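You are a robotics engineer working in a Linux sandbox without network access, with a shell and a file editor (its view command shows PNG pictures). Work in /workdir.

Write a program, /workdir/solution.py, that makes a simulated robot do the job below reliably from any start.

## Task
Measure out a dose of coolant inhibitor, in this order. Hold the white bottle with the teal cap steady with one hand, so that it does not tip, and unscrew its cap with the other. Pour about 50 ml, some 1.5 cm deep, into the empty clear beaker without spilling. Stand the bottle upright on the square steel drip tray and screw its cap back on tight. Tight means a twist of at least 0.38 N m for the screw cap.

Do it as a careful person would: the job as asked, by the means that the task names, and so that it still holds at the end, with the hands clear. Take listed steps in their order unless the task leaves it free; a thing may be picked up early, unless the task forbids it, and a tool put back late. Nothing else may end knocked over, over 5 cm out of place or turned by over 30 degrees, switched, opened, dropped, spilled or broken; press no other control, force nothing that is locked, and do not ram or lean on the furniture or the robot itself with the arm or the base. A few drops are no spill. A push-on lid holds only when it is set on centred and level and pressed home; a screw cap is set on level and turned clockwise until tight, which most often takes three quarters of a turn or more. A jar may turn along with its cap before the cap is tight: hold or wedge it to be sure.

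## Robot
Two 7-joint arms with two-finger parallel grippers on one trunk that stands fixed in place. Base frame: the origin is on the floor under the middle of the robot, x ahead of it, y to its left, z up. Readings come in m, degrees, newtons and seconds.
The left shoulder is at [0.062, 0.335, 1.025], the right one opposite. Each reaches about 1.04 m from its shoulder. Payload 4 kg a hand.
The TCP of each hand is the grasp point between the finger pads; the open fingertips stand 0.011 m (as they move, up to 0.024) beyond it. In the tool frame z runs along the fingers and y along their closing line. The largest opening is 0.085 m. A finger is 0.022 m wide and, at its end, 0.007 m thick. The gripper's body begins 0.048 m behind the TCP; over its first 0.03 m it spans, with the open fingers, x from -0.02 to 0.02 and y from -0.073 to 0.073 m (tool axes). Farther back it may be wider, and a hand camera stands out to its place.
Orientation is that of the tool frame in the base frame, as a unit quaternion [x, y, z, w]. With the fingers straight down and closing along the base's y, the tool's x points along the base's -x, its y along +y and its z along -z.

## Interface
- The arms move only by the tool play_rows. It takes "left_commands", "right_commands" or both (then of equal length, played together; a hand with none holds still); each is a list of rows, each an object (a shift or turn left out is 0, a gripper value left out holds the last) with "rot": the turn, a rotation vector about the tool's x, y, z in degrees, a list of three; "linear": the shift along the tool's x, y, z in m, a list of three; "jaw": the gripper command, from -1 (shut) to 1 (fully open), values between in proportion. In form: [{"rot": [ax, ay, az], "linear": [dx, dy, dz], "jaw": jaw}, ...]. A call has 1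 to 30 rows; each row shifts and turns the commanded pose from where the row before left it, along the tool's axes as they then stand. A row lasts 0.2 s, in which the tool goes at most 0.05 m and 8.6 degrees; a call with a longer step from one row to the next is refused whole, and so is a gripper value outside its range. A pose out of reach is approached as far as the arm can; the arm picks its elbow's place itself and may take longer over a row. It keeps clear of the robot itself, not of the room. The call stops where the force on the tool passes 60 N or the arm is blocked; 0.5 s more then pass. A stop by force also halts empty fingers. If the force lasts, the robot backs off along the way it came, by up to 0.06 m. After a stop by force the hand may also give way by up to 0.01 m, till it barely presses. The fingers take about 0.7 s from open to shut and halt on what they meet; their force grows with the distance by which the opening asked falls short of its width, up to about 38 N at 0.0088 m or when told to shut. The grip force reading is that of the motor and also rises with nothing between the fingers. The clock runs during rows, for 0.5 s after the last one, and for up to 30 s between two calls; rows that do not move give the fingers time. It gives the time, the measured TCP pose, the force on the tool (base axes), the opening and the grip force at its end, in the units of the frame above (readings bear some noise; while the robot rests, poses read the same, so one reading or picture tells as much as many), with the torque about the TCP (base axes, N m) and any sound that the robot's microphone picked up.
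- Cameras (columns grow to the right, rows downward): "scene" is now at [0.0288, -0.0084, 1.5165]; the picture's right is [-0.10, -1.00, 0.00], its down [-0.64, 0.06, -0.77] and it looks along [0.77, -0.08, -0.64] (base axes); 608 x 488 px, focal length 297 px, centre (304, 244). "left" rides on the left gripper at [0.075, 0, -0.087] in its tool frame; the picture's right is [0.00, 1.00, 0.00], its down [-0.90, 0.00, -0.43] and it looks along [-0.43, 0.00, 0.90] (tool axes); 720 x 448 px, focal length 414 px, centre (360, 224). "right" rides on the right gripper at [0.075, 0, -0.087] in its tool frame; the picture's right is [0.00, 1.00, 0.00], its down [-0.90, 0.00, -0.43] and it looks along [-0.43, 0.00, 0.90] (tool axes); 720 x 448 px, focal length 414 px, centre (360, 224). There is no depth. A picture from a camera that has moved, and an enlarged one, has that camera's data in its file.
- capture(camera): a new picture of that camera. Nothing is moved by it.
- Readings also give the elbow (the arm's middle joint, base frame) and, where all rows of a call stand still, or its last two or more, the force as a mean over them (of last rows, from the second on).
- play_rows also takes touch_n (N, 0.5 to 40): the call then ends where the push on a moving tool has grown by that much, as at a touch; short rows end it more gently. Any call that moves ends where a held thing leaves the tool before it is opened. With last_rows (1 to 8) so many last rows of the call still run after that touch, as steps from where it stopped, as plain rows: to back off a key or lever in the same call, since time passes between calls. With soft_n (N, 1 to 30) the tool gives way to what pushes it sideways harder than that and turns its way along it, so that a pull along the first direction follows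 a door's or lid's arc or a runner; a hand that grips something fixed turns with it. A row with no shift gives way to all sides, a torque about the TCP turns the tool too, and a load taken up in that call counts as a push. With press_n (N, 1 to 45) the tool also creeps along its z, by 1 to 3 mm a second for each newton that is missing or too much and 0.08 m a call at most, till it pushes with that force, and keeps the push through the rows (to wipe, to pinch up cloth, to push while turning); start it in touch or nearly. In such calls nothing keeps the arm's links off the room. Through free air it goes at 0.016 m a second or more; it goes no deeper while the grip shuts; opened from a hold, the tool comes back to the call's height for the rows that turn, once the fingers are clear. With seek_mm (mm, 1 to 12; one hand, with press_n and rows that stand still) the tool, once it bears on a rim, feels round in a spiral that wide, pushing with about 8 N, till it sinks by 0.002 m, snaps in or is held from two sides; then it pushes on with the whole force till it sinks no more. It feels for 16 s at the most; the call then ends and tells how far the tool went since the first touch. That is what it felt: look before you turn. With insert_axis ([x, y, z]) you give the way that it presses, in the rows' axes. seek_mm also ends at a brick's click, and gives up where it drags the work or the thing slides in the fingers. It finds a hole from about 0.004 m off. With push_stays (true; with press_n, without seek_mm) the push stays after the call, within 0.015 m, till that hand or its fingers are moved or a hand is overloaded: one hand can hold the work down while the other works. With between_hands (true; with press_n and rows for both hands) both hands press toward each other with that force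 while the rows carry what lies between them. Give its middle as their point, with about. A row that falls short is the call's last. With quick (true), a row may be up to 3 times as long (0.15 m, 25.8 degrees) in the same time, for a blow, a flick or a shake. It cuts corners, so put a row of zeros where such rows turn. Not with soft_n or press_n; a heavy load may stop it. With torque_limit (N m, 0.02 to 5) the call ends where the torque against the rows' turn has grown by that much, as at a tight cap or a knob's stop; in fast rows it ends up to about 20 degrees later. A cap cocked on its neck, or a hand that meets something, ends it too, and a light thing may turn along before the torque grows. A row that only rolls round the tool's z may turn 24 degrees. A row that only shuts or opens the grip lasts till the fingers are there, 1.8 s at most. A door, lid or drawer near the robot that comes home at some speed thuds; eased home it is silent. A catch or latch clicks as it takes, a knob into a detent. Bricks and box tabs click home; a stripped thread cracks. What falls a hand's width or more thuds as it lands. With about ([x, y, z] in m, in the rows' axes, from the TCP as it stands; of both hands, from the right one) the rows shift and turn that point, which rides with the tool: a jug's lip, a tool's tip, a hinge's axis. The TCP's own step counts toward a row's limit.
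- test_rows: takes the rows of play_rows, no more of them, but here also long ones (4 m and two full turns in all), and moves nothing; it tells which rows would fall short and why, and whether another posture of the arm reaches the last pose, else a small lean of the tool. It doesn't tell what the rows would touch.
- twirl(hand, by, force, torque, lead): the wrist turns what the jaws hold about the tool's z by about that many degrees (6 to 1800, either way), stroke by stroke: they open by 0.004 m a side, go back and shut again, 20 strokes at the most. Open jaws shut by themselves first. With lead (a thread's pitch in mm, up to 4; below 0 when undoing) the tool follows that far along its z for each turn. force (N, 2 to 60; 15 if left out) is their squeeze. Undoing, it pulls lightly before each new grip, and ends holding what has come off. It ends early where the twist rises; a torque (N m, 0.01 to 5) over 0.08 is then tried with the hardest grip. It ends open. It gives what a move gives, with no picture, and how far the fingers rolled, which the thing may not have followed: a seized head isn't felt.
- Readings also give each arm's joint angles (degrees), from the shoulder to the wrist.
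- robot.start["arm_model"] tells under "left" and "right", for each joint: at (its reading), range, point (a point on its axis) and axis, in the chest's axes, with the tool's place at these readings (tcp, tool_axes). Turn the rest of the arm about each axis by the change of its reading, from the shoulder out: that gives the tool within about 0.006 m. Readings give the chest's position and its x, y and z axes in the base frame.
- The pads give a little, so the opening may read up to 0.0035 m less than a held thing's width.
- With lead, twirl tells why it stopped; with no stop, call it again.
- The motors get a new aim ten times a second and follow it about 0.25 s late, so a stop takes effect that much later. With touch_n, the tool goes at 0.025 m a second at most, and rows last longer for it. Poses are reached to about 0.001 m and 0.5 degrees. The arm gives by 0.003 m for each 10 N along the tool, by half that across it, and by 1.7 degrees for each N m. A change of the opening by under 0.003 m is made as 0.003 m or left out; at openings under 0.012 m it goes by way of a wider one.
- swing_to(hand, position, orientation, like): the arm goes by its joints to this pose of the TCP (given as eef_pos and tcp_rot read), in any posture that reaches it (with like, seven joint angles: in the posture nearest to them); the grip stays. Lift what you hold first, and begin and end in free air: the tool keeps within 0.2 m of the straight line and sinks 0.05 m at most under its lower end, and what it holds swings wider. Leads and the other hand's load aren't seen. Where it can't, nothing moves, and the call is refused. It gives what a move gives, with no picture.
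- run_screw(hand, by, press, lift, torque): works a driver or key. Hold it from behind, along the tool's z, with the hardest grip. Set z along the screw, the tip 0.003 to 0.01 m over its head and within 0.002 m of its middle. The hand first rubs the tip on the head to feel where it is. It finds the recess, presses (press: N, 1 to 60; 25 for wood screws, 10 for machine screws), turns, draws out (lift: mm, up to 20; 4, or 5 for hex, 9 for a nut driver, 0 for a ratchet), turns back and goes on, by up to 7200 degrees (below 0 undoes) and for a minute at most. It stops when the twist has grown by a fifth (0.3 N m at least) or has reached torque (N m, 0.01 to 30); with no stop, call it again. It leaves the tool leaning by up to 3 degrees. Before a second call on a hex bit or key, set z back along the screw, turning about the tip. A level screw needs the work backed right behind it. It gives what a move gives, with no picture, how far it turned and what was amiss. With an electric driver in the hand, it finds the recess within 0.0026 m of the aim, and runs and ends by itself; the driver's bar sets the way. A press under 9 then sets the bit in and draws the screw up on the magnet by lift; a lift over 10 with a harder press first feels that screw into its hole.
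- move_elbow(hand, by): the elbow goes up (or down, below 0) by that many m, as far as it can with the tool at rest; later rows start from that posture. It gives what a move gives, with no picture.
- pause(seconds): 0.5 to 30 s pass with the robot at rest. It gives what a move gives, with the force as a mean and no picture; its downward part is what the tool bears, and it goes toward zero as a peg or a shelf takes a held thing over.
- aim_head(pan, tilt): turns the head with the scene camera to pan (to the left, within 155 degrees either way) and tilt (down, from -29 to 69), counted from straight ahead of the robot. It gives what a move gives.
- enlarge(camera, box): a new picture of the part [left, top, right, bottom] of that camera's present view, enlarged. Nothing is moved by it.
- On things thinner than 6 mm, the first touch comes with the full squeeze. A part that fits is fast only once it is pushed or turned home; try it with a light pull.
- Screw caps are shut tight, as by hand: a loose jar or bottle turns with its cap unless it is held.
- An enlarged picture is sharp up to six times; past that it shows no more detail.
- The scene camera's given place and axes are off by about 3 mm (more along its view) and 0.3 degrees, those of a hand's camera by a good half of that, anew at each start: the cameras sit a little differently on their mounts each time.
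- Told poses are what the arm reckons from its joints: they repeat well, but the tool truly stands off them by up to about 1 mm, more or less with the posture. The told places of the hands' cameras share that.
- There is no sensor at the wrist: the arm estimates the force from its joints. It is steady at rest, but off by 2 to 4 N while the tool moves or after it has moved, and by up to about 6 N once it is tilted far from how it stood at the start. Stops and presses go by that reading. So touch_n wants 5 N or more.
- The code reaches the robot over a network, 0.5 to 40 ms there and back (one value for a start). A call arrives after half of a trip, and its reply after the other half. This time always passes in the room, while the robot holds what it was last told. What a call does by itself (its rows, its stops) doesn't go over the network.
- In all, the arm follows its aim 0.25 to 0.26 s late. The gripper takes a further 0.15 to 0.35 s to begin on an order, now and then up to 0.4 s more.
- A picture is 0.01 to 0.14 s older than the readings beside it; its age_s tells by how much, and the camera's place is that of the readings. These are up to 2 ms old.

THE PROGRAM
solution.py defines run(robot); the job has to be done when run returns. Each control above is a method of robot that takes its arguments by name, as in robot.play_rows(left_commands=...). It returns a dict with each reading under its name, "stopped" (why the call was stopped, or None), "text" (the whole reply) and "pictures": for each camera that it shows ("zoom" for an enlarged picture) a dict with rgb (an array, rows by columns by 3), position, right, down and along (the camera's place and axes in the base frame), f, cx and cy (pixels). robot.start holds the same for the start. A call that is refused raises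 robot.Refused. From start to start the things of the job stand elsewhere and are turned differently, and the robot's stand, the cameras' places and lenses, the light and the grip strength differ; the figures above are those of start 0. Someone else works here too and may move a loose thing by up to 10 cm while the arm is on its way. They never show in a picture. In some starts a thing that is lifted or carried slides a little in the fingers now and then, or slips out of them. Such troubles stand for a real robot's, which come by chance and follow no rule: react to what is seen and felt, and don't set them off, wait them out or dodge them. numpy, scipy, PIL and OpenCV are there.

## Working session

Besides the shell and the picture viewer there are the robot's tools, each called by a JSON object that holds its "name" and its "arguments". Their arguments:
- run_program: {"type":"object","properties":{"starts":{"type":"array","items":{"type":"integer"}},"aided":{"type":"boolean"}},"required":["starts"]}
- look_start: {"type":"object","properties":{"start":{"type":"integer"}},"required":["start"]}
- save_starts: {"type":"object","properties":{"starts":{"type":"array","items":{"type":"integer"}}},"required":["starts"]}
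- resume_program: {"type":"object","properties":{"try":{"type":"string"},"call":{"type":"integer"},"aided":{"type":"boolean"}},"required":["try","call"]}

Start 0 reads:
time_s: 0.0
left_eef_pos: [0.4556, 0.0628, 1.1663]
left_tcp_rot: [0.0, 1.0, -0.001, 0.0]
left_force: [0.0, 0.0, 0.0]
left_torque: [0.0, 0.0, 0.0]
left_gripper_width: 0.0852
left_grip_force: 0.0
left_joint angles: [26.8, 24.5, -13.4, 53.7, 5.6, 102.2, 142.2]
left_elbow: [0.2168, 0.257, 1.4082]
right_eef_pos: [0.3902, -0.2433, 1.1662]
right_tcp_rot: [0.0, 1.0, 0.0, 0.0]
right_force: [0.0, 0.0, 0.0]
right_torque: [0.0, 0.0, 0.0]
right_gripper_width: 0.0852
right_grip_force: 0.0
right_joint angles: [-45.0, 16.3, -80.4, 78.9, 16.2, 97.9, 147.3]
right_elbow: [0.1321, -0.4169, 1.43]
chest position: [-0.0002, 0.0, 1.0248]
chest axes: [[1.0, -0.0002, 0.0], [0.0002, 1.0, 0.0], [0.0, 0.0, 1.0]]
head pan, tilt: [-5.7, 39.7]
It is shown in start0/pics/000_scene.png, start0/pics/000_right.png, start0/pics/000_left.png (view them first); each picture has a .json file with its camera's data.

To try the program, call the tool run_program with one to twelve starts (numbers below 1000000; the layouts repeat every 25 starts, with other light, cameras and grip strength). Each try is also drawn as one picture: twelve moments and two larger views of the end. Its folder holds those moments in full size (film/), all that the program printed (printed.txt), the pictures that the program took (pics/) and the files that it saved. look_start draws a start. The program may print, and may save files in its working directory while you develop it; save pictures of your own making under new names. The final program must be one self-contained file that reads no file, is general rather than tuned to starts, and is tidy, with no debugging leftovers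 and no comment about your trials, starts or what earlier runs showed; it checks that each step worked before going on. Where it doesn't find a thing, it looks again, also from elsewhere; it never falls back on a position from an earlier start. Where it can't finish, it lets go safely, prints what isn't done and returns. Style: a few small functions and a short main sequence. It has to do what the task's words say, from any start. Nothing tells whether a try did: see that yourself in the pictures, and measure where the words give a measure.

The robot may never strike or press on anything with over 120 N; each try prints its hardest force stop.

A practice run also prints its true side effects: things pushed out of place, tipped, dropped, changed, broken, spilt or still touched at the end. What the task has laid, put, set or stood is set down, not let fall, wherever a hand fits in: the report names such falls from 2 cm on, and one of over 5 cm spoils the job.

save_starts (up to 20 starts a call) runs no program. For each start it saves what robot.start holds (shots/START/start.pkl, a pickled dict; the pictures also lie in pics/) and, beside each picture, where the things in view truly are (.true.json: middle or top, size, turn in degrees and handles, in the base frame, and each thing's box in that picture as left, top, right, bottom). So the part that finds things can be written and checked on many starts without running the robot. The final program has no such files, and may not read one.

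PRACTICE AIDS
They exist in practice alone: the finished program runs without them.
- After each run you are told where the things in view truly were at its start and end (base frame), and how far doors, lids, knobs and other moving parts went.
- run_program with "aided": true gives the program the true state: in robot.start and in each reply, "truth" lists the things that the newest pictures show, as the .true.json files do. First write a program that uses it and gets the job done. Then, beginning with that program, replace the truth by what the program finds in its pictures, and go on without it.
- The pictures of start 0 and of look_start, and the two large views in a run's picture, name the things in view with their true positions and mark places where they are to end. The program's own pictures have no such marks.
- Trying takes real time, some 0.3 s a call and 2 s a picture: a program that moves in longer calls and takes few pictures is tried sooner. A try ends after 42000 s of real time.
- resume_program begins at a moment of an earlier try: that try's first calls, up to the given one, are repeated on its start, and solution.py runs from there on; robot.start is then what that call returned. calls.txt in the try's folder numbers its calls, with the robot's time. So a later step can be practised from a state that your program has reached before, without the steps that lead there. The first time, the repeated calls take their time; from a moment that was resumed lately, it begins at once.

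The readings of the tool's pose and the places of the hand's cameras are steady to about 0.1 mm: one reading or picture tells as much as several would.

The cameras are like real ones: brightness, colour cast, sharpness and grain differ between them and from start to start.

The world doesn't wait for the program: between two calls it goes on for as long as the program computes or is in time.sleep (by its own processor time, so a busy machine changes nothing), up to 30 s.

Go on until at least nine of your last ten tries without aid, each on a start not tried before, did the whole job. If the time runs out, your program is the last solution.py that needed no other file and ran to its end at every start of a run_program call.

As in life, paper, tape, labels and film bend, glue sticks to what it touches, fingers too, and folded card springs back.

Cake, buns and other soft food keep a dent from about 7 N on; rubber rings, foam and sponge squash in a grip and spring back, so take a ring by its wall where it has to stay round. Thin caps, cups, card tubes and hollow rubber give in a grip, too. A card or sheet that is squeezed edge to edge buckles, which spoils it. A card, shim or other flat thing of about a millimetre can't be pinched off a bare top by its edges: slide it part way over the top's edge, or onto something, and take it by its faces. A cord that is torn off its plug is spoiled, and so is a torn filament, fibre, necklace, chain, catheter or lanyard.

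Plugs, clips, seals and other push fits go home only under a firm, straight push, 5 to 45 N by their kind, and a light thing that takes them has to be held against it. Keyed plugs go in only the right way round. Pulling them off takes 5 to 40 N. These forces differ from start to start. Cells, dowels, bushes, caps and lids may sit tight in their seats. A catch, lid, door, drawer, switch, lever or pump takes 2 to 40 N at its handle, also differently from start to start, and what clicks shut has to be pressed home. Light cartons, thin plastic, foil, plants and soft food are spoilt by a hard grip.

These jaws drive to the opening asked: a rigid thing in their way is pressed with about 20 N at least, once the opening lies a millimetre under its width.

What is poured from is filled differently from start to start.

```bash
cd /workdir; ls -laR . | head -50; nproc; free -g; python3 -V; pip list 2>/dev/null | head -50
```

```text
.:
total 16
drwxr-xr-x  4 agent agent 4096 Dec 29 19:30 .
drwxr-xr-x 22 root  root  4096 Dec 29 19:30 ..
drwxr-xr-x  2 agent agent 4096 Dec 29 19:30 pics
drwxr-xr-x  3 agent agent 4096 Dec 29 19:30 start0

./pics:
total 8
drwxr-xr-x 2 agent agent 4096 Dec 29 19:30 .
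drwxr-xr-x 4 agent agent 4096 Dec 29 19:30 ..

./start0:
total 12
drwxr-xr-x 3 agent agent 4096 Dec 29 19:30 .
drwxr-xr-x 4 agent agent 4096 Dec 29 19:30 ..
drwxr-xr-x 2 agent agent 4096 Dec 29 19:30 pics

./start0/pics:
total 1300
drwxr-xr-x 2 agent agent   4096 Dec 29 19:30 .
drwxr-xr-x 3 agent agent   4096 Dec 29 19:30 ..
-rw-r--r-- 1 agent agent    194 Jan  1  1970 000_left.json
-rw-r--r-- 1 agent agent 467960 Jan  1  1970 000_left.png
-rw-r--r-- 1 agent agent    195 Jan  1  1970 000_right.json
-rw-r--r-- 1 agent agent 405896 Jan  1  1970 000_right.png
-rw-r--r-- 1 agent agent    198 Jan  1  1970 000_scene.json
-rw-r--r-- 1 agent agent 426064 Jan  1  1970 000_scene.png
2
               total        used        free      shared  buff/cache   available
Mem:               3           0           3           0           0           3
Swap:              0           0           0
Python 3.13.15
```

View /workdir/start0/pics/000_scene.png

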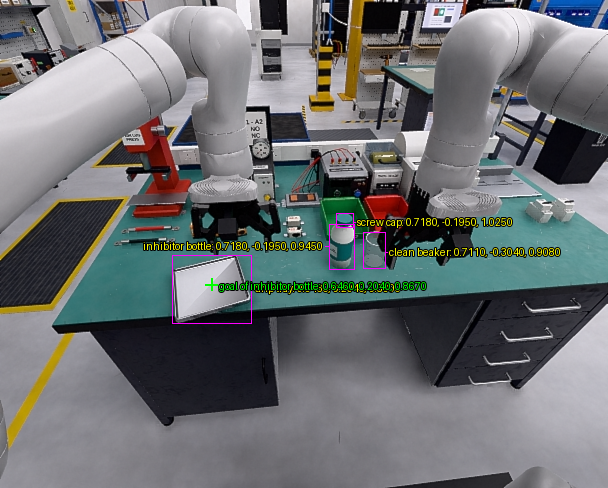

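View /workdir/start0/pics/000_right.png

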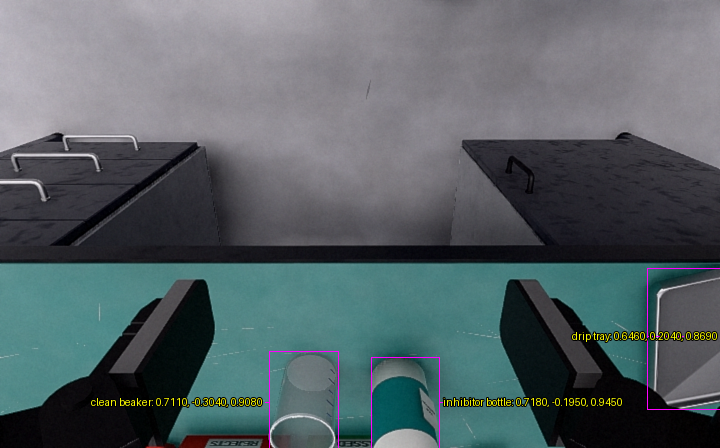

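View /workdir/start0/pics/000_left.png

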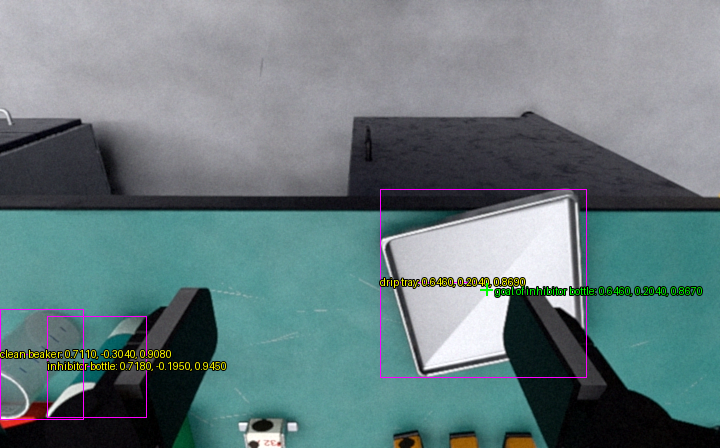

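{"name": "save_starts", "arguments": {"starts": [0,1,2,3,4,5,6,7,8,9,10,11,12,13,14,15,16,17,18,19]}}

```text
shots/0: start.pkl, pics/000_scene.true.json, pics/000_right.true.json, pics/000_left.true.json
shots/1: start.pkl, pics/000_scene.true.json, pics/000_right.true.json, pics/000_left.true.json
shots/2: start.pkl, pics/000_scene.true.json, pics/000_right.true.json, pics/000_left.true.json
shots/3: start.pkl, pics/000_scene.true.json, pics/000_right.true.json, pics/000_left.true.json
shots/4: start.pkl, pics/000_scene.true.json, pics/000_right.true.json, pics/000_left.true.json
shots/5: start.pkl, pics/000_scene.true.json, pics/000_right.true.json, pics/000_left.true.json
shots/6: start.pkl, pics/000_scene.true.json, pics/000_right.true.json, pics/000_left.true.json
shots/7: start.pkl, pics/000_scene.true.json, pics/000_right.true.json, pics/000_left.true.json
shots/8: start.pkl, pics/000_scene.true.json, pics/000_right.true.json, pics/000_left.true.json
shots/9: start.pkl, pics/000_scene.true.json, pics/000_right.true.json, pics/000_left.true.json
shots/10: start.pkl, pics/000_scene.true.json, pics/000_right.true.json, pics/000_left.true.json
shots/11: start.pkl, pics/000_scene.true.json, pics/000_right.true.json, pics/000_left.true.json
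shots/12: start.pkl, pics/000_scene.true.json, pics/000_right.true.json, pics/000_left.true.json
shots/13: start.pkl, pics/000_scene.true.json, pics/000_right.true.json, pics/000_left.true.json
shots/14: start.pkl, pics/000_scene.true.json, pics/000_right.true.json, pics/000_left.true.json
shots/15: start.pkl, pics/000_scene.true.json, pics/000_right.true.json, pics/000_left.true.json
shots/16: start.pkl, pics/000_scene.true.json, pics/000_right.true.json, pics/000_left.true.json
shots/17: start.pkl, pics/000_scene.true.json, pics/000_right.true.json, pics/000_left.true.json
shots/18: start.pkl, pics/000_scene.true.json, pics/000_right.true.json, pics/000_left.true.json
shots/19: start.pkl, pics/000_scene.true.json, pics/000_right.true.json, pics/000_left.true.json
```

```bash
cd /workdir; cat start0/pics/*.json; python3 -c "
import numpy, scipy, cv2, PIL; print(numpy.__version__, scipy.__version__, cv2.__version__, PIL.__version__)
try:
    import matplotlib; print('mpl')
except Exception as e: print(e)
try:
    import torch; print('torch')
except Exception as e: print(e)
try:
    import sklearn; print('sk')
except Exception as e: print(e)
"; which gcc g++ cc
```

```text
{"position": [0.38, 0.0631, 1.254], "right": [-0.0013, 1.0, -0.0013], "down": [0.9025, 0.0017, 0.4306], "along": [0.4306, -0.0006, -0.9025], "f": 414.5, "cx": 360.0, "cy": 224.0, "age_s": 0.085}{"position": [0.3153, -0.244, 1.2531], "right": [-0.0012, 1.0, 0.0009], "down": [0.9024, 0.0007, 0.4308], "along": [0.4308, 0.0012, -0.9024], "f": 414.5, "cx": 360.0, "cy": 224.0, "age_s": 0.086}{"position": [0.0288, -0.0084, 1.5165], "right": [-0.0988, -0.9951, 0.0], "down": [-0.6362, 0.0631, -0.769], "along": [0.7652, -0.076, -0.6393], "f": 296.9, "cx": 304.0, "cy": 244.0, "age_s": 0.097}2.3.5 1.16.1 4.12.0 12.3.0
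No module named 'matplotlib'
No module named 'torch'
No module named 'sklearn'which: no gcc in (/usr/local/sbin:/usr/local/bin:/usr/sbin:/usr/bin:/sbin:/bin)
which: no g++ in (/usr/local/sbin:/usr/local/bin:/usr/sbin:/usr/bin:/sbin:/bin)
which: no cc in (/usr/local/sbin:/usr/local/bin:/usr/sbin:/usr/bin:/sbin:/bin)
```

{"name": "save_starts", "arguments": {"starts": [20,21,22,23,24,25,26,27,28,29,30,31,32,33,34,35,36,37,38,39]}}

```text
shots/20: start.pkl, pics/000_scene.true.json, pics/000_right.true.json, pics/000_left.true.json
shots/21: start.pkl, pics/000_scene.true.json, pics/000_right.true.json, pics/000_left.true.json
shots/22: start.pkl, pics/000_scene.true.json, pics/000_right.true.json, pics/000_left.true.json
shots/23: start.pkl, pics/000_scene.true.json, pics/000_right.true.json, pics/000_left.true.json
shots/24: start.pkl, pics/000_scene.true.json, pics/000_right.true.json, pics/000_left.true.json
shots/25: start.pkl, pics/000_scene.true.json, pics/000_right.true.json, pics/000_left.true.json
shots/26: start.pkl, pics/000_scene.true.json, pics/000_right.true.json, pics/000_left.true.json
shots/27: start.pkl, pics/000_scene.true.json, pics/000_right.true.json, pics/000_left.true.json
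shots/28: start.pkl, pics/000_scene.true.json, pics/000_right.true.json, pics/000_left.true.json
shots/29: start.pkl, pics/000_scene.true.json, pics/000_right.true.json, pics/000_left.true.json
shots/30: start.pkl, pics/000_scene.true.json, pics/000_right.true.json, pics/000_left.true.json
shots/31: start.pkl, pics/000_scene.true.json, pics/000_right.true.json, pics/000_left.true.json
shots/32: start.pkl, pics/000_scene.true.json, pics/000_right.true.json, pics/000_left.true.json
shots/33: start.pkl, pics/000_scene.true.json, pics/000_right.true.json, pics/000_left.true.json
shots/34: start.pkl, pics/000_scene.true.json, pics/000_right.true.json, pics/000_left.true.json
shots/35: start.pkl, pics/000_scene.true.json, pics/000_right.true.json, pics/000_left.true.json
shots/36: start.pkl, pics/000_scene.true.json, pics/000_right.true.json, pics/000_left.true.json
shots/37: start.pkl, pics/000_scene.true.json, pics/000_right.true.json, pics/000_left.true.json
shots/38: start.pkl, pics/000_scene.true.json, pics/000_right.true.json, pics/000_left.true.json
shots/39: start.pkl, pics/000_scene.true.json, pics/000_right.true.json, pics/000_left.true.json
```

```bash
cd /workdir; ls -R shots/0; cat shots/0/pics/000_scene.true.json; echo; python3 -c "
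import pickle, pprint
s=pickle.load(open('shots/0/start.pkl','rb'))
for k,v in s.items():
    if k=='pictures':
        for c,p in v.items(): print(c,{a:(b if a!='rgb' else b.shape) for a,b in p.items()})
    else: print(k, ':', pprint.pformat(v, width=200))
"
```

```text
shots/0:
pics
start.pkl

shots/0/pics:
000_left.json
000_left.png
000_left.true.json
000_right.json
000_right.png
000_right.true.json
000_scene.json
000_scene.png
000_scene.true.json
{"time_s": 0.0, "things": [{"name": "inhibitor bottle", "centre": [0.718, -0.195, 0.945], "size": [0.068, 0.066, 0.17], "yaw": -144.0, "tilt": 0, "foot_top_z": [0.86, 1.03], "box": [329, 224, 354, 269]}, {"name": "clean beaker", "centre": [0.711, -0.304, 0.908], "size": [0.068, 0.067, 0.095], "yaw": -146.0, "tilt": 0, "foot_top_z": [0.86, 0.955], "box": [363, 232, 385, 268]}, {"name": "drip tray", "top": [0.646, 0.204, 0.867], "size": [0.14, 0.14], "yaw": 15.0}, {"name": "screw cap", "centre": [0.718, -0.195, 1.025], "size": [0.047, 0.047, 0.016], "yaw": -144.0, "tilt": 0, "foot_top_z": [1.017, 1.033], "box": [336, 213, 353, 227]}, {"name": "drip tray", "centre": [0.646, 0.204, 0.869], "size": [0.2, 0.2, 0.018], "yaw": 15.0, "tilt": 0, "foot_top_z": [0.86, 0.878], "box": [172, 255, 251, 323]}]}
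stopped : None
text : ('time_s: 0.0\n'
 'left_eef_pos: [0.4556, 0.0628, 1.1663]\n'
 'left_tcp_rot: [0.0, 1.0, -0.001, 0.0]\n'
 'left_force: [0.0, 0.0, 0.0]\n'
 'left_torque: [0.0, 0.0, 0.0]\n'
 'left_gripper_width: 0.0852\n'
 'left_grip_force: 0.0\n'
 'left_joint angles: [26.8, 24.5, -13.4, 53.7, 5.6, 102.2, 142.2]\n'
 'left_elbow: [0.2168, 0.257, 1.4082]\n'
 'right_eef_pos: [0.3902, -0.2433, 1.1662]\n'
 'right_tcp_rot: [0.0, 1.0, 0.0, 0.0]\n'
 'right_force: [0.0, 0.0, 0.0]\n'
 'right_torque: [0.0, 0.0, 0.0]\n'
 'right_gripper_width: 0.0852\n'
 'right_grip_force: 0.0\n'
 'right_joint angles: [-45.0, 16.3, -80.4, 78.9, 16.2, 97.9, 147.3]\n'
 'right_elbow: [0.1321, -0.4169, 1.43]\n'
 'chest position: [-0.0002, 0.0, 1.0248]\n'
 'chest axes: [[1.0, -0.0002, 0.0], [0.0002, 1.0, 0.0], [0.0, 0.0, 1.0]]\n'
 'head pan, tilt: [-5.7, 39.7]')
time_s : 0.0
left_eef_pos : [0.4556, 0.0628, 1.1663]
left_tcp_rot : [0.0, 1.0, -0.001, 0.0]
left_force : [0.0, 0.0, 0.0]
left_torque : [0.0, 0.0, 0.0]
left_gripper_width : 0.0852
left_grip_force : 0.0
left_joint angles : [26.8, 24.5, -13.4, 53.7, 5.6, 102.2, 142.2]
left_elbow : [0.2168, 0.257, 1.4082]
right_eef_pos : [0.3902, -0.2433, 1.1662]
right_tcp_rot : [0.0, 1.0, 0.0, 0.0]
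right_force : [0.0, 0.0, 0.0]
right_torque : [0.0, 0.0, 0.0]
right_gripper_width : 0.0852
right_grip_force : 0.0
right_joint angles : [-45.0, 16.3, -80.4, 78.9, 16.2, 97.9, 147.3]
right_elbow : [0.1321, -0.4169, 1.43]
chest position : [-0.0002, 0.0, 1.0248]
chest axes : [[1.0, -0.0002, 0.0], [0.0002, 1.0, 0.0], [0.0, 0.0, 1.0]]
head pan, tilt : [-5.7, 39.7]
scene {'position': array([ 0.0288, -0.0084,  1.5165]), 'right': array([-0.0988, -0.9951,  0.    ]), 'down': array([-0.6362,  0.0631, -0.769 ]), 'along': array([ 0.7652, -0.076 , -0.6393]), 'f': 296.9, 'cx': 304.0, 'cy': 244.0, 'age_s': 0.097, 'rgb': (488, 608, 3)}
right {'position': array([ 0.3153, -0.244 ,  1.2531]), 'right': array([-1.2e-03,  1.0e+00,  9.0e-04]), 'down': array([9.024e-01, 7.000e-04, 4.308e-01]), 'along': array([ 0.4308,  0.0012, -0.9024]), 'f': 414.5, 'cx': 360.0, 'cy': 224.0, 'age_s': 0.086, 'rgb': (448, 720, 3)}
left {'position': array([0.38  , 0.0631, 1.254 ]), 'right': array([-0.0013,  1.    , -0.0013]), 'down': array([0.9025, 0.0017, 0.4306]), 'along': array([ 4.306e-01, -6.000e-04, -9.025e-01]), 'f': 414.5, 'cx': 360.0, 'cy': 224.0, 'age_s': 0.085, 'rgb': (448, 720, 3)}
arm_model : {'left': {'at': [26.83, 24.5, -13.38, 53.75, 5.6, 102.23, 142.16],
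          'axis': [[0.0, 0.0, -1.0], [0.4514, 0.8923, 0.0], [0.37, -0.1872, 0.91], [0.627, 0.7731, -0.0959], [0.7716, -0.5994, 0.2128], [0.6136, 0.7896, -0.0006], [0.0003, -0.001, -1.0]],
          'point': [[0.06, 0.33, -0.1284], [0.0624, 0.3348, 0.0], [0.1431, 0.3011, 0.1914], [0.217, 0.2568, 0.3835], [0.3738, 0.1269, 0.4285], [0.4555, 0.0633, 0.451], [0.4554, 0.063, 0.2835]],
          'range': [[-175.0, 175.0], [-126.0, 126.0], [-175.0, 175.0], [2.0, 145.0], [-175.0, 175.0], [-117.0, 117.0], [-175.0, 175.0]],
          'slides': [False, False, False, False, False, False, False],
          'tcp': [0.4555, 0.0628, 0.1415],
          'tool_axes': [[-1.0, 0.0001, -0.0003], [0.0001, 1.0, -0.001], [0.0003, -0.001, -1.0]]},
 'right': {'at': [-45.0, 16.29, -80.37, 78.91, 16.19, 97.91, 147.32],
           'axis': [[0.0, 0.0, 1.0], [0.7071, 0.7072, 0.0], [-0.1983, 0.1983, -0.9599], [-0.5509, 0.7875, 0.2765], [-0.8337, -0.5346, -0.1385], [-0.5398, 0.8418, 0.0003], [-0.0006, -0.0008, 1.0]],
           'point': [[0.06, -0.33, -0.1284],
                     [0.0562, -0.3338, 0.0],
                     [0.0934, -0.38, 0.2019],
                     [0.1316, -0.4167, 0.4056],
                     [0.3019, -0.3003, 0.4363],
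                     [0.3901, -0.2435, 0.451],
                     [0.3901, -0.2432, 0.2835]],
           'range': [[-175.0, 175.0], [-126.0, 126.0], [-175.0, 175.0], [2.0, 145.0], [-175.0, 175.0], [-117.0, 117.0], [-175.0, 175.0]],
           'slides': [False, False, False, False, False, False, False],
           'tcp': [0.3902, -0.2431, 0.1415],
           'tool_axes': [[-1.0, 0.0002, -0.0006], [0.0002, 1.0, 0.0008], [0.0006, 0.0008, -1.0]]}}
```

```bash
cd /workdir; cat > tab.py <<'E'
import json,pickle
for i in range(40):
    T={}
    for c in ['scene','left','right']:
        for t in json.load(open(f'shots/{i}/pics/000_{c}.true.json'))['things']:
            T[t['name']+('_top' if 'top' in t else '')]=t
    s=pickle.load(open(f'shots/{i}/start.pkl','rb'))
    print(i,'L',s['left_eef_pos'],'R',s['right_eef_pos'],s['head pan, tilt'],s['chest position'], round(s['pictures']['scene']['f']), round(s['pictures']['left']['f']), s['pictures']['scene']['rgb'].shape)
    for k,t in T.items():
        print('    ',k,t.get('centre',t.get('top')),t['size'],t['yaw'],t.get('foot_top_z'))
E
python3 tab.py
```

```text
0 L [0.4556, 0.0628, 1.1663] R [0.3902, -0.2433, 1.1662] [-5.7, 39.7] [-0.0002, 0.0, 1.0248] 297 414 (488, 608, 3)
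     inhibitor bottle [0.718, -0.195, 0.945] [0.068, 0.066, 0.17] -144.0 [0.86, 1.03]
     clean beaker [0.711, -0.304, 0.908] [0.068, 0.067, 0.095] -146.0 [0.86, 0.955]
     drip tray_top [0.646, 0.204, 0.867] [0.14, 0.14] 15.0 None
     screw cap [0.718, -0.195, 1.025] [0.047, 0.047, 0.016] -144.0 [1.017, 1.033]
     drip tray [0.646, 0.204, 0.869] [0.2, 0.2, 0.018] 15.0 [0.86, 0.878]
1 L [0.3566, 0.1186, 1.1661] R [0.3512, -0.1351, 1.166] [15.0, 38.1] [0.0001, -0.0001, 1.0248] 247 414 (488, 608, 3)
     inhibitor bottle [0.669, -0.032, 0.945] [0.068, 0.066, 0.17] -91.0 [0.86, 1.03]
     clean beaker [0.665, -0.196, 0.908] [0.068, 0.067, 0.095] 174.0 [0.86, 0.955]
     drip tray_top [0.682, 0.278, 0.867] [0.14, 0.14] -19.0 None
     screw cap [0.669, -0.032, 1.025] [0.047, 0.047, 0.016] -91.0 [1.017, 1.033]
2 L [0.3473, 0.1443, 1.1662] R [0.3386, -0.1635, 1.1969] [-0.5, 43.7] [0.0, -0.0002, 1.0249] 305 414 (488, 608, 3)
     inhibitor bottle [0.646, -0.027, 0.945] [0.068, 0.066, 0.17] -105.0 [0.86, 1.03]
     clean beaker [0.702, -0.312, 0.908] [0.068, 0.067, 0.095] -56.0 [0.86, 0.955]
     screw cap [0.646, -0.027, 1.025] [0.047, 0.047, 0.016] -105.0 [1.017, 1.033]
3 L [0.3439, 0.1525, 1.166] R [0.3468, -0.1458, 1.166] [-4.1, 51.3] [-0.0, 0.0002, 1.0248] 229 414 (488, 608, 3)
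     inhibitor bottle [0.765, -0.038, 0.945] [0.068, 0.066, 0.17] 49.0 [0.86, 1.03]
     clean beaker [0.66, -0.249, 0.908] [0.068, 0.067, 0.095] 11.0 [0.86, 0.955]
     drip tray_top [0.774, 0.362, 0.867] [0.14, 0.14] -100.0 None
4 L [0.4097, 0.2084, 1.1661] R [0.3505, -0.1368, 1.1657] [14.6, 44.0] [0.0, -0.0001, 1.0249] 289 414 (488, 608, 3)
     inhibitor bottle [0.656, 0.005, 0.945] [0.068, 0.066, 0.17] 46.0 [0.86, 1.03]
     clean beaker [0.778, -0.108, 0.908] [0.068, 0.067, 0.095] -144.0 [0.86, 0.955]
     drip tray_top [0.74, 0.333, 0.867] [0.14, 0.14] 34.0 None
     screw cap [0.656, 0.005, 1.025] [0.047, 0.047, 0.016] 46.0 [1.017, 1.033]
5 L [0.3672, 0.0787, 1.1661] R [0.398, -0.2304, 1.1665] [-14.4, 45.0] [-0.0002, 0.0, 1.0248] 256 414 (488, 608, 3)
     inhibitor bottle [0.761, -0.105, 0.945] [0.068, 0.066, 0.17] -154.0 [0.86, 1.03]
     clean beaker [0.71, -0.479, 0.908] [0.068, 0.067, 0.095] 91.0 [0.86, 0.955]
     drip tray_top [0.659, 0.185, 0.867] [0.14, 0.14] -46.0 None
     screw cap [0.761, -0.105, 1.025] [0.047, 0.047, 0.016] -154.0 [1.017, 1.033]
     drip tray [0.659, 0.185, 0.869] [0.2, 0.2, 0.018] -46.0 [0.86, 0.878]
6 L [0.3706, 0.0632, 1.1873] R [0.364, -0.281, 1.2176] [-10.5, 44.0] [-0.0001, 0.0, 1.0248] 301 414 (488, 608, 3)
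     inhibitor bottle [0.741, -0.204, 0.945] [0.068, 0.066, 0.17] 84.0 [0.86, 1.03]
     clean beaker [0.767, -0.401, 0.908] [0.068, 0.067, 0.095] -95.0 [0.86, 0.955]
     drip tray_top [0.676, 0.173, 0.867] [0.14, 0.14] -170.0 None
     screw cap [0.741, -0.204, 1.025] [0.047, 0.047, 0.016] 84.0 [1.017, 1.033]
7 L [0.3659, 0.0865, 1.207] R [0.4093, -0.2097, 1.1663] [10.9, 32.2] [0.0, 0.0001, 1.025] 283 414 (488, 608, 3)
     inhibitor bottle [0.66, -0.143, 0.945] [0.068, 0.066, 0.17] -85.0 [0.86, 1.03]
     clean beaker [0.767, -0.024, 0.908] [0.068, 0.067, 0.095] -160.0 [0.86, 0.955]
     drip tray_top [0.707, 0.169, 0.867] [0.14, 0.14] 121.0 None
     screw cap [0.66, -0.143, 1.025] [0.047, 0.047, 0.016] -85.0 [1.017, 1.033]
8 L [0.457, 0.0509, 1.1659] R [0.3477, -0.3013, 1.2253] [-11.6, 38.2] [0.0001, 0.0, 1.025] 252 414 (488, 608, 3)
     inhibitor bottle [0.684, -0.185, 0.945] [0.068, 0.066, 0.17] -56.0 [0.86, 1.03]
     clean beaker [0.582, -0.308, 0.908] [0.068, 0.067, 0.095] 91.0 [0.86, 0.955]
     drip tray_top [0.652, 0.088, 0.867] [0.14, 0.14] 132.0 None
     screw cap [0.684, -0.185, 1.025] [0.047, 0.047, 0.016] -56.0 [1.017, 1.033]
     drip tray [0.652, 0.088, 0.869] [0.2, 0.2, 0.018] 132.0 [0.86, 0.878]
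9 L [0.3566, 0.12, 1.1669] R [0.4042, -0.2195, 1.1662] [2.0, 39.3] [-0.0, 0.0, 1.0248] 271 414 (488, 608, 3)
     inhibitor bottle [0.825, 0.032, 0.945] [0.068, 0.066, 0.17] -174.0 [0.86, 1.03]
     clean beaker [0.733, -0.325, 0.908] [0.068, 0.067, 0.095] -10.0 [0.86, 0.955]
     drip tray_top [0.699, 0.237, 0.867] [0.14, 0.14] -167.0 None
10 L [0.364, 0.0948, 1.1909] R [0.4135, -0.2014, 1.1662] [-5.7, 36.0] [0.0001, -0.0002, 1.0248] 240 414 (488, 608, 3)
     inhibitor bottle [0.758, -0.074, 0.945] [0.068, 0.066, 0.17] -13.0 [0.86, 1.03]
     clean beaker [0.634, -0.321, 0.908] [0.068, 0.067, 0.095] -81.0 [0.86, 0.955]
     drip tray_top [0.709, 0.302, 0.867] [0.14, 0.14] -16.0 None
     screw cap [0.758, -0.074, 1.025] [0.047, 0.047, 0.016] -13.0 [1.017, 1.033]
11 L [0.3911, 0.2414, 1.1665] R [0.3644, -0.093, 1.166] [16.6, 37.2] [0.0001, 0.0001, 1.0249] 280 414 (488, 608, 3)
     inhibitor bottle [0.813, 0.005, 0.945] [0.068, 0.066, 0.17] -30.0 [0.86, 1.03]
     clean beaker [0.789, -0.14, 0.908] [0.068, 0.067, 0.095] 161.0 [0.86, 0.955]
     drip tray_top [0.776, 0.387, 0.867] [0.14, 0.14] 112.0 None
12 L [0.3523, 0.1322, 1.1663] R [0.341, -0.1588, 1.1665] [17.0, 29.9] [-0.0001, -0.0001, 1.0247] 237 414 (488, 608, 3)
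     inhibitor bottle [0.752, -0.122, 0.945] [0.068, 0.066, 0.17] 6.0 [0.86, 1.03]
     clean beaker [0.871, -0.066, 0.908] [0.068, 0.067, 0.095] -141.0 [0.86, 0.955]
     drip tray_top [0.79, 0.182, 0.867] [0.14, 0.14] 113.0 None
     screw cap [0.752, -0.122, 1.025] [0.047, 0.047, 0.016] 6.0 [1.017, 1.033]
13 L [0.3384, 0.1633, 1.1997] R [0.3629, -0.0982, 1.166] [15.7, 37.3] [0.0001, -0.0001, 1.0249] 269 414 (488, 608, 3)
     inhibitor bottle [0.708, 0.03, 0.945] [0.068, 0.066, 0.17] -85.0 [0.86, 1.03]
     clean beaker [0.715, -0.139, 0.908] [0.068, 0.067, 0.095] -69.0 [0.86, 0.955]
     drip tray_top [0.761, 0.27, 0.867] [0.14, 0.14] -32.0 None
     screw cap [0.708, 0.03, 1.025] [0.047, 0.047, 0.016] -85.0 [1.017, 1.033]
14 L [0.3561, 0.12, 1.2027] R [0.4023, -0.2227, 1.1659] [4.0, 28.2] [0.0001, -0.0, 1.0248] 238 414 (488, 608, 3)
     inhibitor bottle [0.718, -0.165, 0.945] [0.068, 0.066, 0.17] 15.0 [0.86, 1.03]
     clean beaker [0.708, -0.384, 0.908] [0.068, 0.067, 0.095] 27.0 [0.86, 0.955]
     drip tray_top [0.769, 0.285, 0.867] [0.14, 0.14] -110.0 None
     screw cap [0.718, -0.165, 1.025] [0.047, 0.047, 0.016] 15.0 [1.017, 1.033]
15 L [0.3541, 0.1277, 1.1654] R [0.3994, -0.2282, 1.1662] [5.0, 43.8] [-0.0001, -0.0002, 1.0247] 236 414 (488, 608, 3)
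     inhibitor bottle [0.784, -0.059, 0.945] [0.068, 0.066, 0.17] -59.0 [0.86, 1.03]
     clean beaker [0.669, -0.382, 0.908] [0.068, 0.067, 0.095] -73.0 [0.86, 0.955]
     drip tray_top [0.771, 0.3, 0.867] [0.14, 0.14] -173.0 None
     screw cap [0.784, -0.059, 1.025] [0.047, 0.047, 0.016] -59.0 [1.017, 1.033]
16 L [0.3418, 0.157, 1.1659] R [0.3653, -0.0912, 1.1661] [6.5, 34.4] [-0.0, 0.0, 1.0248] 308 414 (488, 608, 3)
     inhibitor bottle [0.649, 0.076, 0.945] [0.068, 0.066, 0.17] -93.0 [0.86, 1.03]
     clean beaker [0.715, -0.207, 0.908] [0.068, 0.067, 0.095] 143.0 [0.86, 0.955]
     screw cap [0.649, 0.076, 1.025] [0.047, 0.047, 0.016] -93.0 [1.017, 1.033]
17 L [0.3423, 0.3081, 1.2092] R [0.3674, -0.082, 1.1658] [10.0, 37.1] [0.0001, -0.0001, 1.0249] 281 414 (488, 608, 3)
     inhibitor bottle [0.619, 0.198, 0.945] [0.068, 0.066, 0.17] 136.0 [0.86, 1.03]
     clean beaker [0.604, -0.262, 0.908] [0.068, 0.067, 0.095] 114.0 [0.86, 0.955]
     drip tray_top [0.673, 0.482, 0.867] [0.14, 0.14] -133.0 None
     screw cap [0.619, 0.198, 1.025] [0.047, 0.047, 0.016] 136.0 [1.017, 1.033]
18 L [0.365, 0.0914, 1.2079] R [0.345, -0.1507, 1.1661] [6.2, 48.1] [0.0, -0.0, 1.0248] 316 414 (488, 608, 3)
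     inhibitor bottle [0.708, -0.103, 0.945] [0.068, 0.066, 0.17] -77.0 [0.86, 1.03]
     clean beaker [0.712, -0.215, 0.908] [0.068, 0.067, 0.095] 104.0 [0.86, 0.955]
     drip tray_top [0.648, 0.206, 0.867] [0.14, 0.14] -52.0 None
     screw cap [0.708, -0.103, 1.025] [0.047, 0.047, 0.016] -77.0 [1.017, 1.033]
19 L [0.3406, 0.1591, 1.166] R [0.4146, -0.1984, 1.1661] [11.1, 38.4] [-0.0002, -0.0002, 1.0247] 227 414 (488, 608, 3)
     inhibitor bottle [0.609, -0.022, 0.945] [0.068, 0.066, 0.17] -20.0 [0.86, 1.03]
     clean beaker [0.642, -0.21, 0.908] [0.068, 0.067, 0.095] 165.0 [0.86, 0.955]
     drip tray_top [0.664, 0.149, 0.867] [0.14, 0.14] 171.0 None
     screw cap [0.609, -0.022, 1.025] [0.047, 0.047, 0.016] -20.0 [1.017, 1.033]
     drip tray [0.664, 0.149, 0.869] [0.2, 0.2, 0.018] 171.0 [0.86, 0.878]
20 L [0.3121, 0.2101, 1.2108] R [0.3657, -0.0895, 1.1658] [15.4, 34.5] [-0.0001, 0.0001, 1.0249] 275 414 (488, 608, 3)
     inhibitor bottle [0.756, 0.174, 0.945] [0.068, 0.066, 0.17] 171.0 [0.86, 1.03]
     clean beaker [0.742, 0.004, 0.908] [0.068, 0.067, 0.095] -131.0 [0.86, 0.955]
     drip tray_top [0.642, 0.377, 0.867] [0.14, 0.14] 172.0 None
21 L [0.351, 0.1346, 1.166] R [0.408, -0.2125, 1.166] [-1.7, 33.4] [-0.0001, -0.0001, 1.0248] 269 414 (488, 608, 3)
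     inhibitor bottle [0.755, -0.035, 0.945] [0.068, 0.066, 0.17] -45.0 [0.86, 1.03]
     clean beaker [0.687, -0.234, 0.908] [0.068, 0.067, 0.095] -84.0 [0.86, 0.955]
     drip tray_top [0.774, 0.295, 0.867] [0.14, 0.14] -70.0 None
     screw cap [0.755, -0.035, 1.025] [0.047, 0.047, 0.016] -45.0 [1.017, 1.033]
22 L [0.3691, 0.0694, 1.1661] R [0.3666, -0.2775, 1.2066] [-6.5, 48.0] [-0.0001, -0.0001, 1.0248] 245 414 (488, 608, 3)
     inhibitor bottle [0.65, -0.198, 0.945] [0.068, 0.066, 0.17] 134.0 [0.86, 1.03]
     clean beaker [0.719, -0.492, 0.908] [0.068, 0.067, 0.095] -81.0 [0.86, 0.955]
     drip tray_top [0.687, 0.129, 0.867] [0.14, 0.14] 66.0 None
     screw cap [0.65, -0.198, 1.025] [0.047, 0.047, 0.016] 134.0 [1.017, 1.033]
     drip tray [0.687, 0.129, 0.869] [0.2, 0.2, 0.018] 66.0 [0.86, 0.878]
23 L [0.344, 0.1533, 1.166] R [0.3422, -0.1554, 1.218] [6.7, 30.2] [0.0, -0.0001, 1.0249] 232 414 (488, 608, 3)
     inhibitor bottle [0.834, 0.05, 0.945] [0.068, 0.066, 0.17] 132.0 [0.86, 1.03]
     clean beaker [0.794, -0.327, 0.908] [0.068, 0.067, 0.095] 14.0 [0.86, 0.955]
     drip tray_top [0.744, 0.37, 0.867] [0.14, 0.14] 18.0 None
24 L [0.3484, 0.1411, 1.1657] R [0.3425, -0.1559, 1.1657] [-0.5, 38.8] [0.0001, 0.0, 1.0249] 247 414 (488, 608, 3)
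     inhibitor bottle [0.85, 0.011, 0.945] [0.068, 0.066, 0.17] 173.0 [0.86, 1.03]
     clean beaker [0.771, -0.364, 0.908] [0.068, 0.067, 0.095] 38.0 [0.86, 0.955]
     drip tray_top [0.747, 0.282, 0.867] [0.14, 0.14] 65.0 None
25 L [0.3632, 0.098, 1.1659] R [0.3037, -0.2215, 1.2314] [-4.8, 36.3] [-0.0002, 0.0, 1.0248] 283 414 (488, 608, 3)
     inhibitor bottle [0.718, -0.195, 0.945] [0.068, 0.066, 0.17] -144.0 [0.86, 1.03]
     clean beaker [0.711, -0.304, 0.908] [0.068, 0.067, 0.095] -146.0 [0.86, 0.955]
     drip tray_top [0.646, 0.204, 0.867] [0.14, 0.14] 15.0 None
     drip tray [0.646, 0.204, 0.869] [0.2, 0.2, 0.018] 15.0 [0.86, 0.878]
26 L [0.3498, 0.1385, 1.1658] R [0.3558, -0.1234, 1.1663] [-5.5, 30.5] [-0.0001, 0.0003, 1.0246] 230 414 (488, 608, 3)
     inhibitor bottle [0.669, -0.032, 0.945] [0.068, 0.066, 0.17] -91.0 [0.86, 1.03]
     clean beaker [0.665, -0.196, 0.908] [0.068, 0.067, 0.095] 174.0 [0.86, 0.955]
     drip tray_top [0.682, 0.278, 0.867] [0.14, 0.14] -19.0 None
     screw cap [0.669, -0.032, 1.025] [0.047, 0.047, 0.016] -91.0 [1.017, 1.033]
27 L [0.3382, 0.1641, 1.2117] R [0.3403, -0.1605, 1.1656] [5.6, 41.9] [0.0, 0.0001, 1.0249] 296 414 (488, 608, 3)
     inhibitor bottle [0.646, -0.027, 0.945] [0.068, 0.066, 0.17] -105.0 [0.86, 1.03]
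     clean beaker [0.702, -0.312, 0.908] [0.068, 0.067, 0.095] -56.0 [0.86, 0.955]
     drip tray_top [0.66, 0.339, 0.867] [0.14, 0.14] -67.0 None
     screw cap [0.646, -0.027, 1.025] [0.047, 0.047, 0.016] -105.0 [1.017, 1.033]
28 L [0.359, 0.1115, 1.2111] R [0.3482, -0.1418, 1.2113] [2.1, 41.3] [-0.0001, -0.0002, 1.0248] 227 414 (488, 608, 3)
     inhibitor bottle [0.765, -0.038, 0.945] [0.068, 0.066, 0.17] 49.0 [0.86, 1.03]
     clean beaker [0.66, -0.249, 0.908] [0.068, 0.067, 0.095] 11.0 [0.86, 0.955]
     drip tray_top [0.774, 0.362, 0.867] [0.14, 0.14] -100.0 None
29 L [0.3202, 0.1971, 1.1975] R [0.3502, -0.1364, 1.2004] [1.8, 38.0] [0.0001, 0.0001, 1.0247] 294 414 (488, 608, 3)
     inhibitor bottle [0.656, 0.005, 0.945] [0.068, 0.066, 0.17] 46.0 [0.86, 1.03]
     clean beaker [0.778, -0.108, 0.908] [0.068, 0.067, 0.095] -144.0 [0.86, 0.955]
     drip tray_top [0.74, 0.333, 0.867] [0.14, 0.14] 34.0 None
     screw cap [0.656, 0.005, 1.025] [0.047, 0.047, 0.016] 46.0 [1.017, 1.033]
30 L [0.3603, 0.1084, 1.1659] R [0.3648, -0.2793, 1.1658] [-14.1, 45.7] [-0.0, 0.0001, 1.0248] 264 414 (488, 608, 3)
     inhibitor bottle [0.761, -0.105, 0.945] [0.068, 0.066, 0.17] -154.0 [0.86, 1.03]
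     clean beaker [0.71, -0.479, 0.908] [0.068, 0.067, 0.095] 91.0 [0.86, 0.955]
     drip tray_top [0.659, 0.185, 0.867] [0.14, 0.14] -46.0 None
     drip tray [0.659, 0.185, 0.869] [0.2, 0.2, 0.018] -46.0 [0.86, 0.878]
31 L [0.3662, 0.0848, 1.1667] R [0.3207, -0.1973, 1.2203] [-9.5, 33.3] [-0.0001, -0.0001, 1.0248] 227 414 (488, 608, 3)
     inhibitor bottle [0.741, -0.204, 0.945] [0.068, 0.066, 0.17] 84.0 [0.86, 1.03]
     clean beaker [0.767, -0.401, 0.908] [0.068, 0.067, 0.095] -95.0 [0.86, 0.955]
     drip tray_top [0.676, 0.173, 0.867] [0.14, 0.14] -170.0 None
     drip tray [0.676, 0.173, 0.869] [0.2, 0.2, 0.018] -170.0 [0.86, 0.878]
32 L [0.3592, 0.11, 1.1664] R [0.3447, -0.1493, 1.2092] [9.2, 43.5] [0.0001, 0.0, 1.0247] 248 414 (488, 608, 3)
     inhibitor bottle [0.66, -0.143, 0.945] [0.068, 0.066, 0.17] -85.0 [0.86, 1.03]
     clean beaker [0.767, -0.024, 0.908] [0.068, 0.067, 0.095] -160.0 [0.86, 0.955]
     drip tray_top [0.707, 0.169, 0.867] [0.14, 0.14] 121.0 None
     screw cap [0.66, -0.143, 1.025] [0.047, 0.047, 0.016] -85.0 [1.017, 1.033]
33 L [0.4558, 0.0604, 1.1865] R [0.3577, -0.2892, 1.2094] [-15.5, 49.3] [-0.0002, -0.0002, 1.0246] 254 414 (488, 608, 3)
     inhibitor bottle [0.684, -0.185, 0.945] [0.068, 0.066, 0.17] -56.0 [0.86, 1.03]
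     clean beaker [0.582, -0.308, 0.908] [0.068, 0.067, 0.095] 91.0 [0.86, 0.955]
     drip tray_top [0.652, 0.088, 0.867] [0.14, 0.14] 132.0 None
     screw cap [0.684, -0.185, 1.025] [0.047, 0.047, 0.016] -56.0 [1.017, 1.033]
     drip tray [0.652, 0.088, 0.869] [0.2, 0.2, 0.018] 132.0 [0.86, 0.878]
34 L [0.352, 0.1326, 1.1659] R [0.413, -0.2027, 1.1664] [-7.9, 33.6] [-0.0, -0.0, 1.0249] 310 414 (488, 608, 3)
     inhibitor bottle [0.825, 0.032, 0.945] [0.068, 0.066, 0.17] -174.0 [0.86, 1.03]
     clean beaker [0.733, -0.325, 0.908] [0.068, 0.067, 0.095] -10.0 [0.86, 0.955]
     drip tray_top [0.699, 0.237, 0.867] [0.14, 0.14] -167.0 None
35 L [0.3529, 0.13, 1.166] R [0.3496, -0.14, 1.2108] [2.8, 39.1] [-0.0001, 0.0001, 1.0249] 307 414 (488, 608, 3)
     inhibitor bottle [0.758, -0.074, 0.945] [0.068, 0.066, 0.17] -13.0 [0.86, 1.03]
     clean beaker [0.634, -0.321, 0.908] [0.068, 0.067, 0.095] -81.0 [0.86, 0.955]
     drip tray_top [0.709, 0.302, 0.867] [0.14, 0.14] -16.0 None
36 L [0.3195, 0.1986, 1.2289] R [0.3501, -0.1375, 1.1953] [2.2, 33.5] [0.0001, 0.0, 1.0246] 278 414 (488, 608, 3)
     inhibitor bottle [0.813, 0.005, 0.945] [0.068, 0.066, 0.17] -30.0 [0.86, 1.03]
     clean beaker [0.789, -0.14, 0.908] [0.068, 0.067, 0.095] 161.0 [0.86, 0.955]
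     drip tray_top [0.776, 0.387, 0.867] [0.14, 0.14] 112.0 None
37 L [0.3606, 0.1067, 1.1659] R [0.399, -0.2292, 1.1662] [3.2, 41.6] [0.0001, -0.0001, 1.0248] 276 414 (488, 608, 3)
     inhibitor bottle [0.752, -0.122, 0.945] [0.068, 0.066, 0.17] 6.0 [0.86, 1.03]
     clean beaker [0.871, -0.066, 0.908] [0.068, 0.067, 0.095] -141.0 [0.86, 0.955]
     drip tray_top [0.79, 0.182, 0.867] [0.14, 0.14] 113.0 None
     screw cap [0.752, -0.122, 1.025] [0.047, 0.047, 0.016] 6.0 [1.017, 1.033]
38 L [0.3189, 0.1994, 1.2138] R [0.3419, -0.1569, 1.1887] [-0.9, 49.1] [0.0001, 0.0001, 1.0249] 232 414 (488, 608, 3)
     inhibitor bottle [0.708, 0.03, 0.945] [0.068, 0.066, 0.17] -85.0 [0.86, 1.03]
     clean beaker [0.715, -0.139, 0.908] [0.068, 0.067, 0.095] -69.0 [0.86, 0.955]
     drip tray_top [0.761, 0.27, 0.867] [0.14, 0.14] -31.0 None
     screw cap [0.708, 0.03, 1.025] [0.047, 0.047, 0.016] -85.0 [1.017, 1.033]
39 L [0.361, 0.1056, 1.1979] R [0.3781, -0.2624, 1.2018] [-5.7, 48.8] [0.0001, 0.0001, 1.0247] 312 414 (488, 608, 3)
     inhibitor bottle [0.718, -0.165, 0.945] [0.068, 0.066, 0.17] 15.0 [0.86, 1.03]
     clean beaker [0.708, -0.384, 0.908] [0.068, 0.067, 0.095] 27.0 [0.86, 0.955]
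     drip tray_top [0.769, 0.285, 0.867] [0.14, 0.14] -110.0 None
     screw cap [0.718, -0.165, 1.025] [0.047, 0.047, 0.016] 15.0 [1.017, 1.033]
```

```bash
cd /workdir; mkdir -p v; python3 -c "
from PIL import Image
for k in range(5):
    W=Image.new('RGB',(608*3,488*2))
    for j in range(6):
        i=k*6+j
        W.paste(Image.open(f'shots/{i}/pics/000_scene.png'),((j%3)*608,(j//3)*488))
    W.save(f'v/m{k}.png')
"
```

```text
(no output)
```

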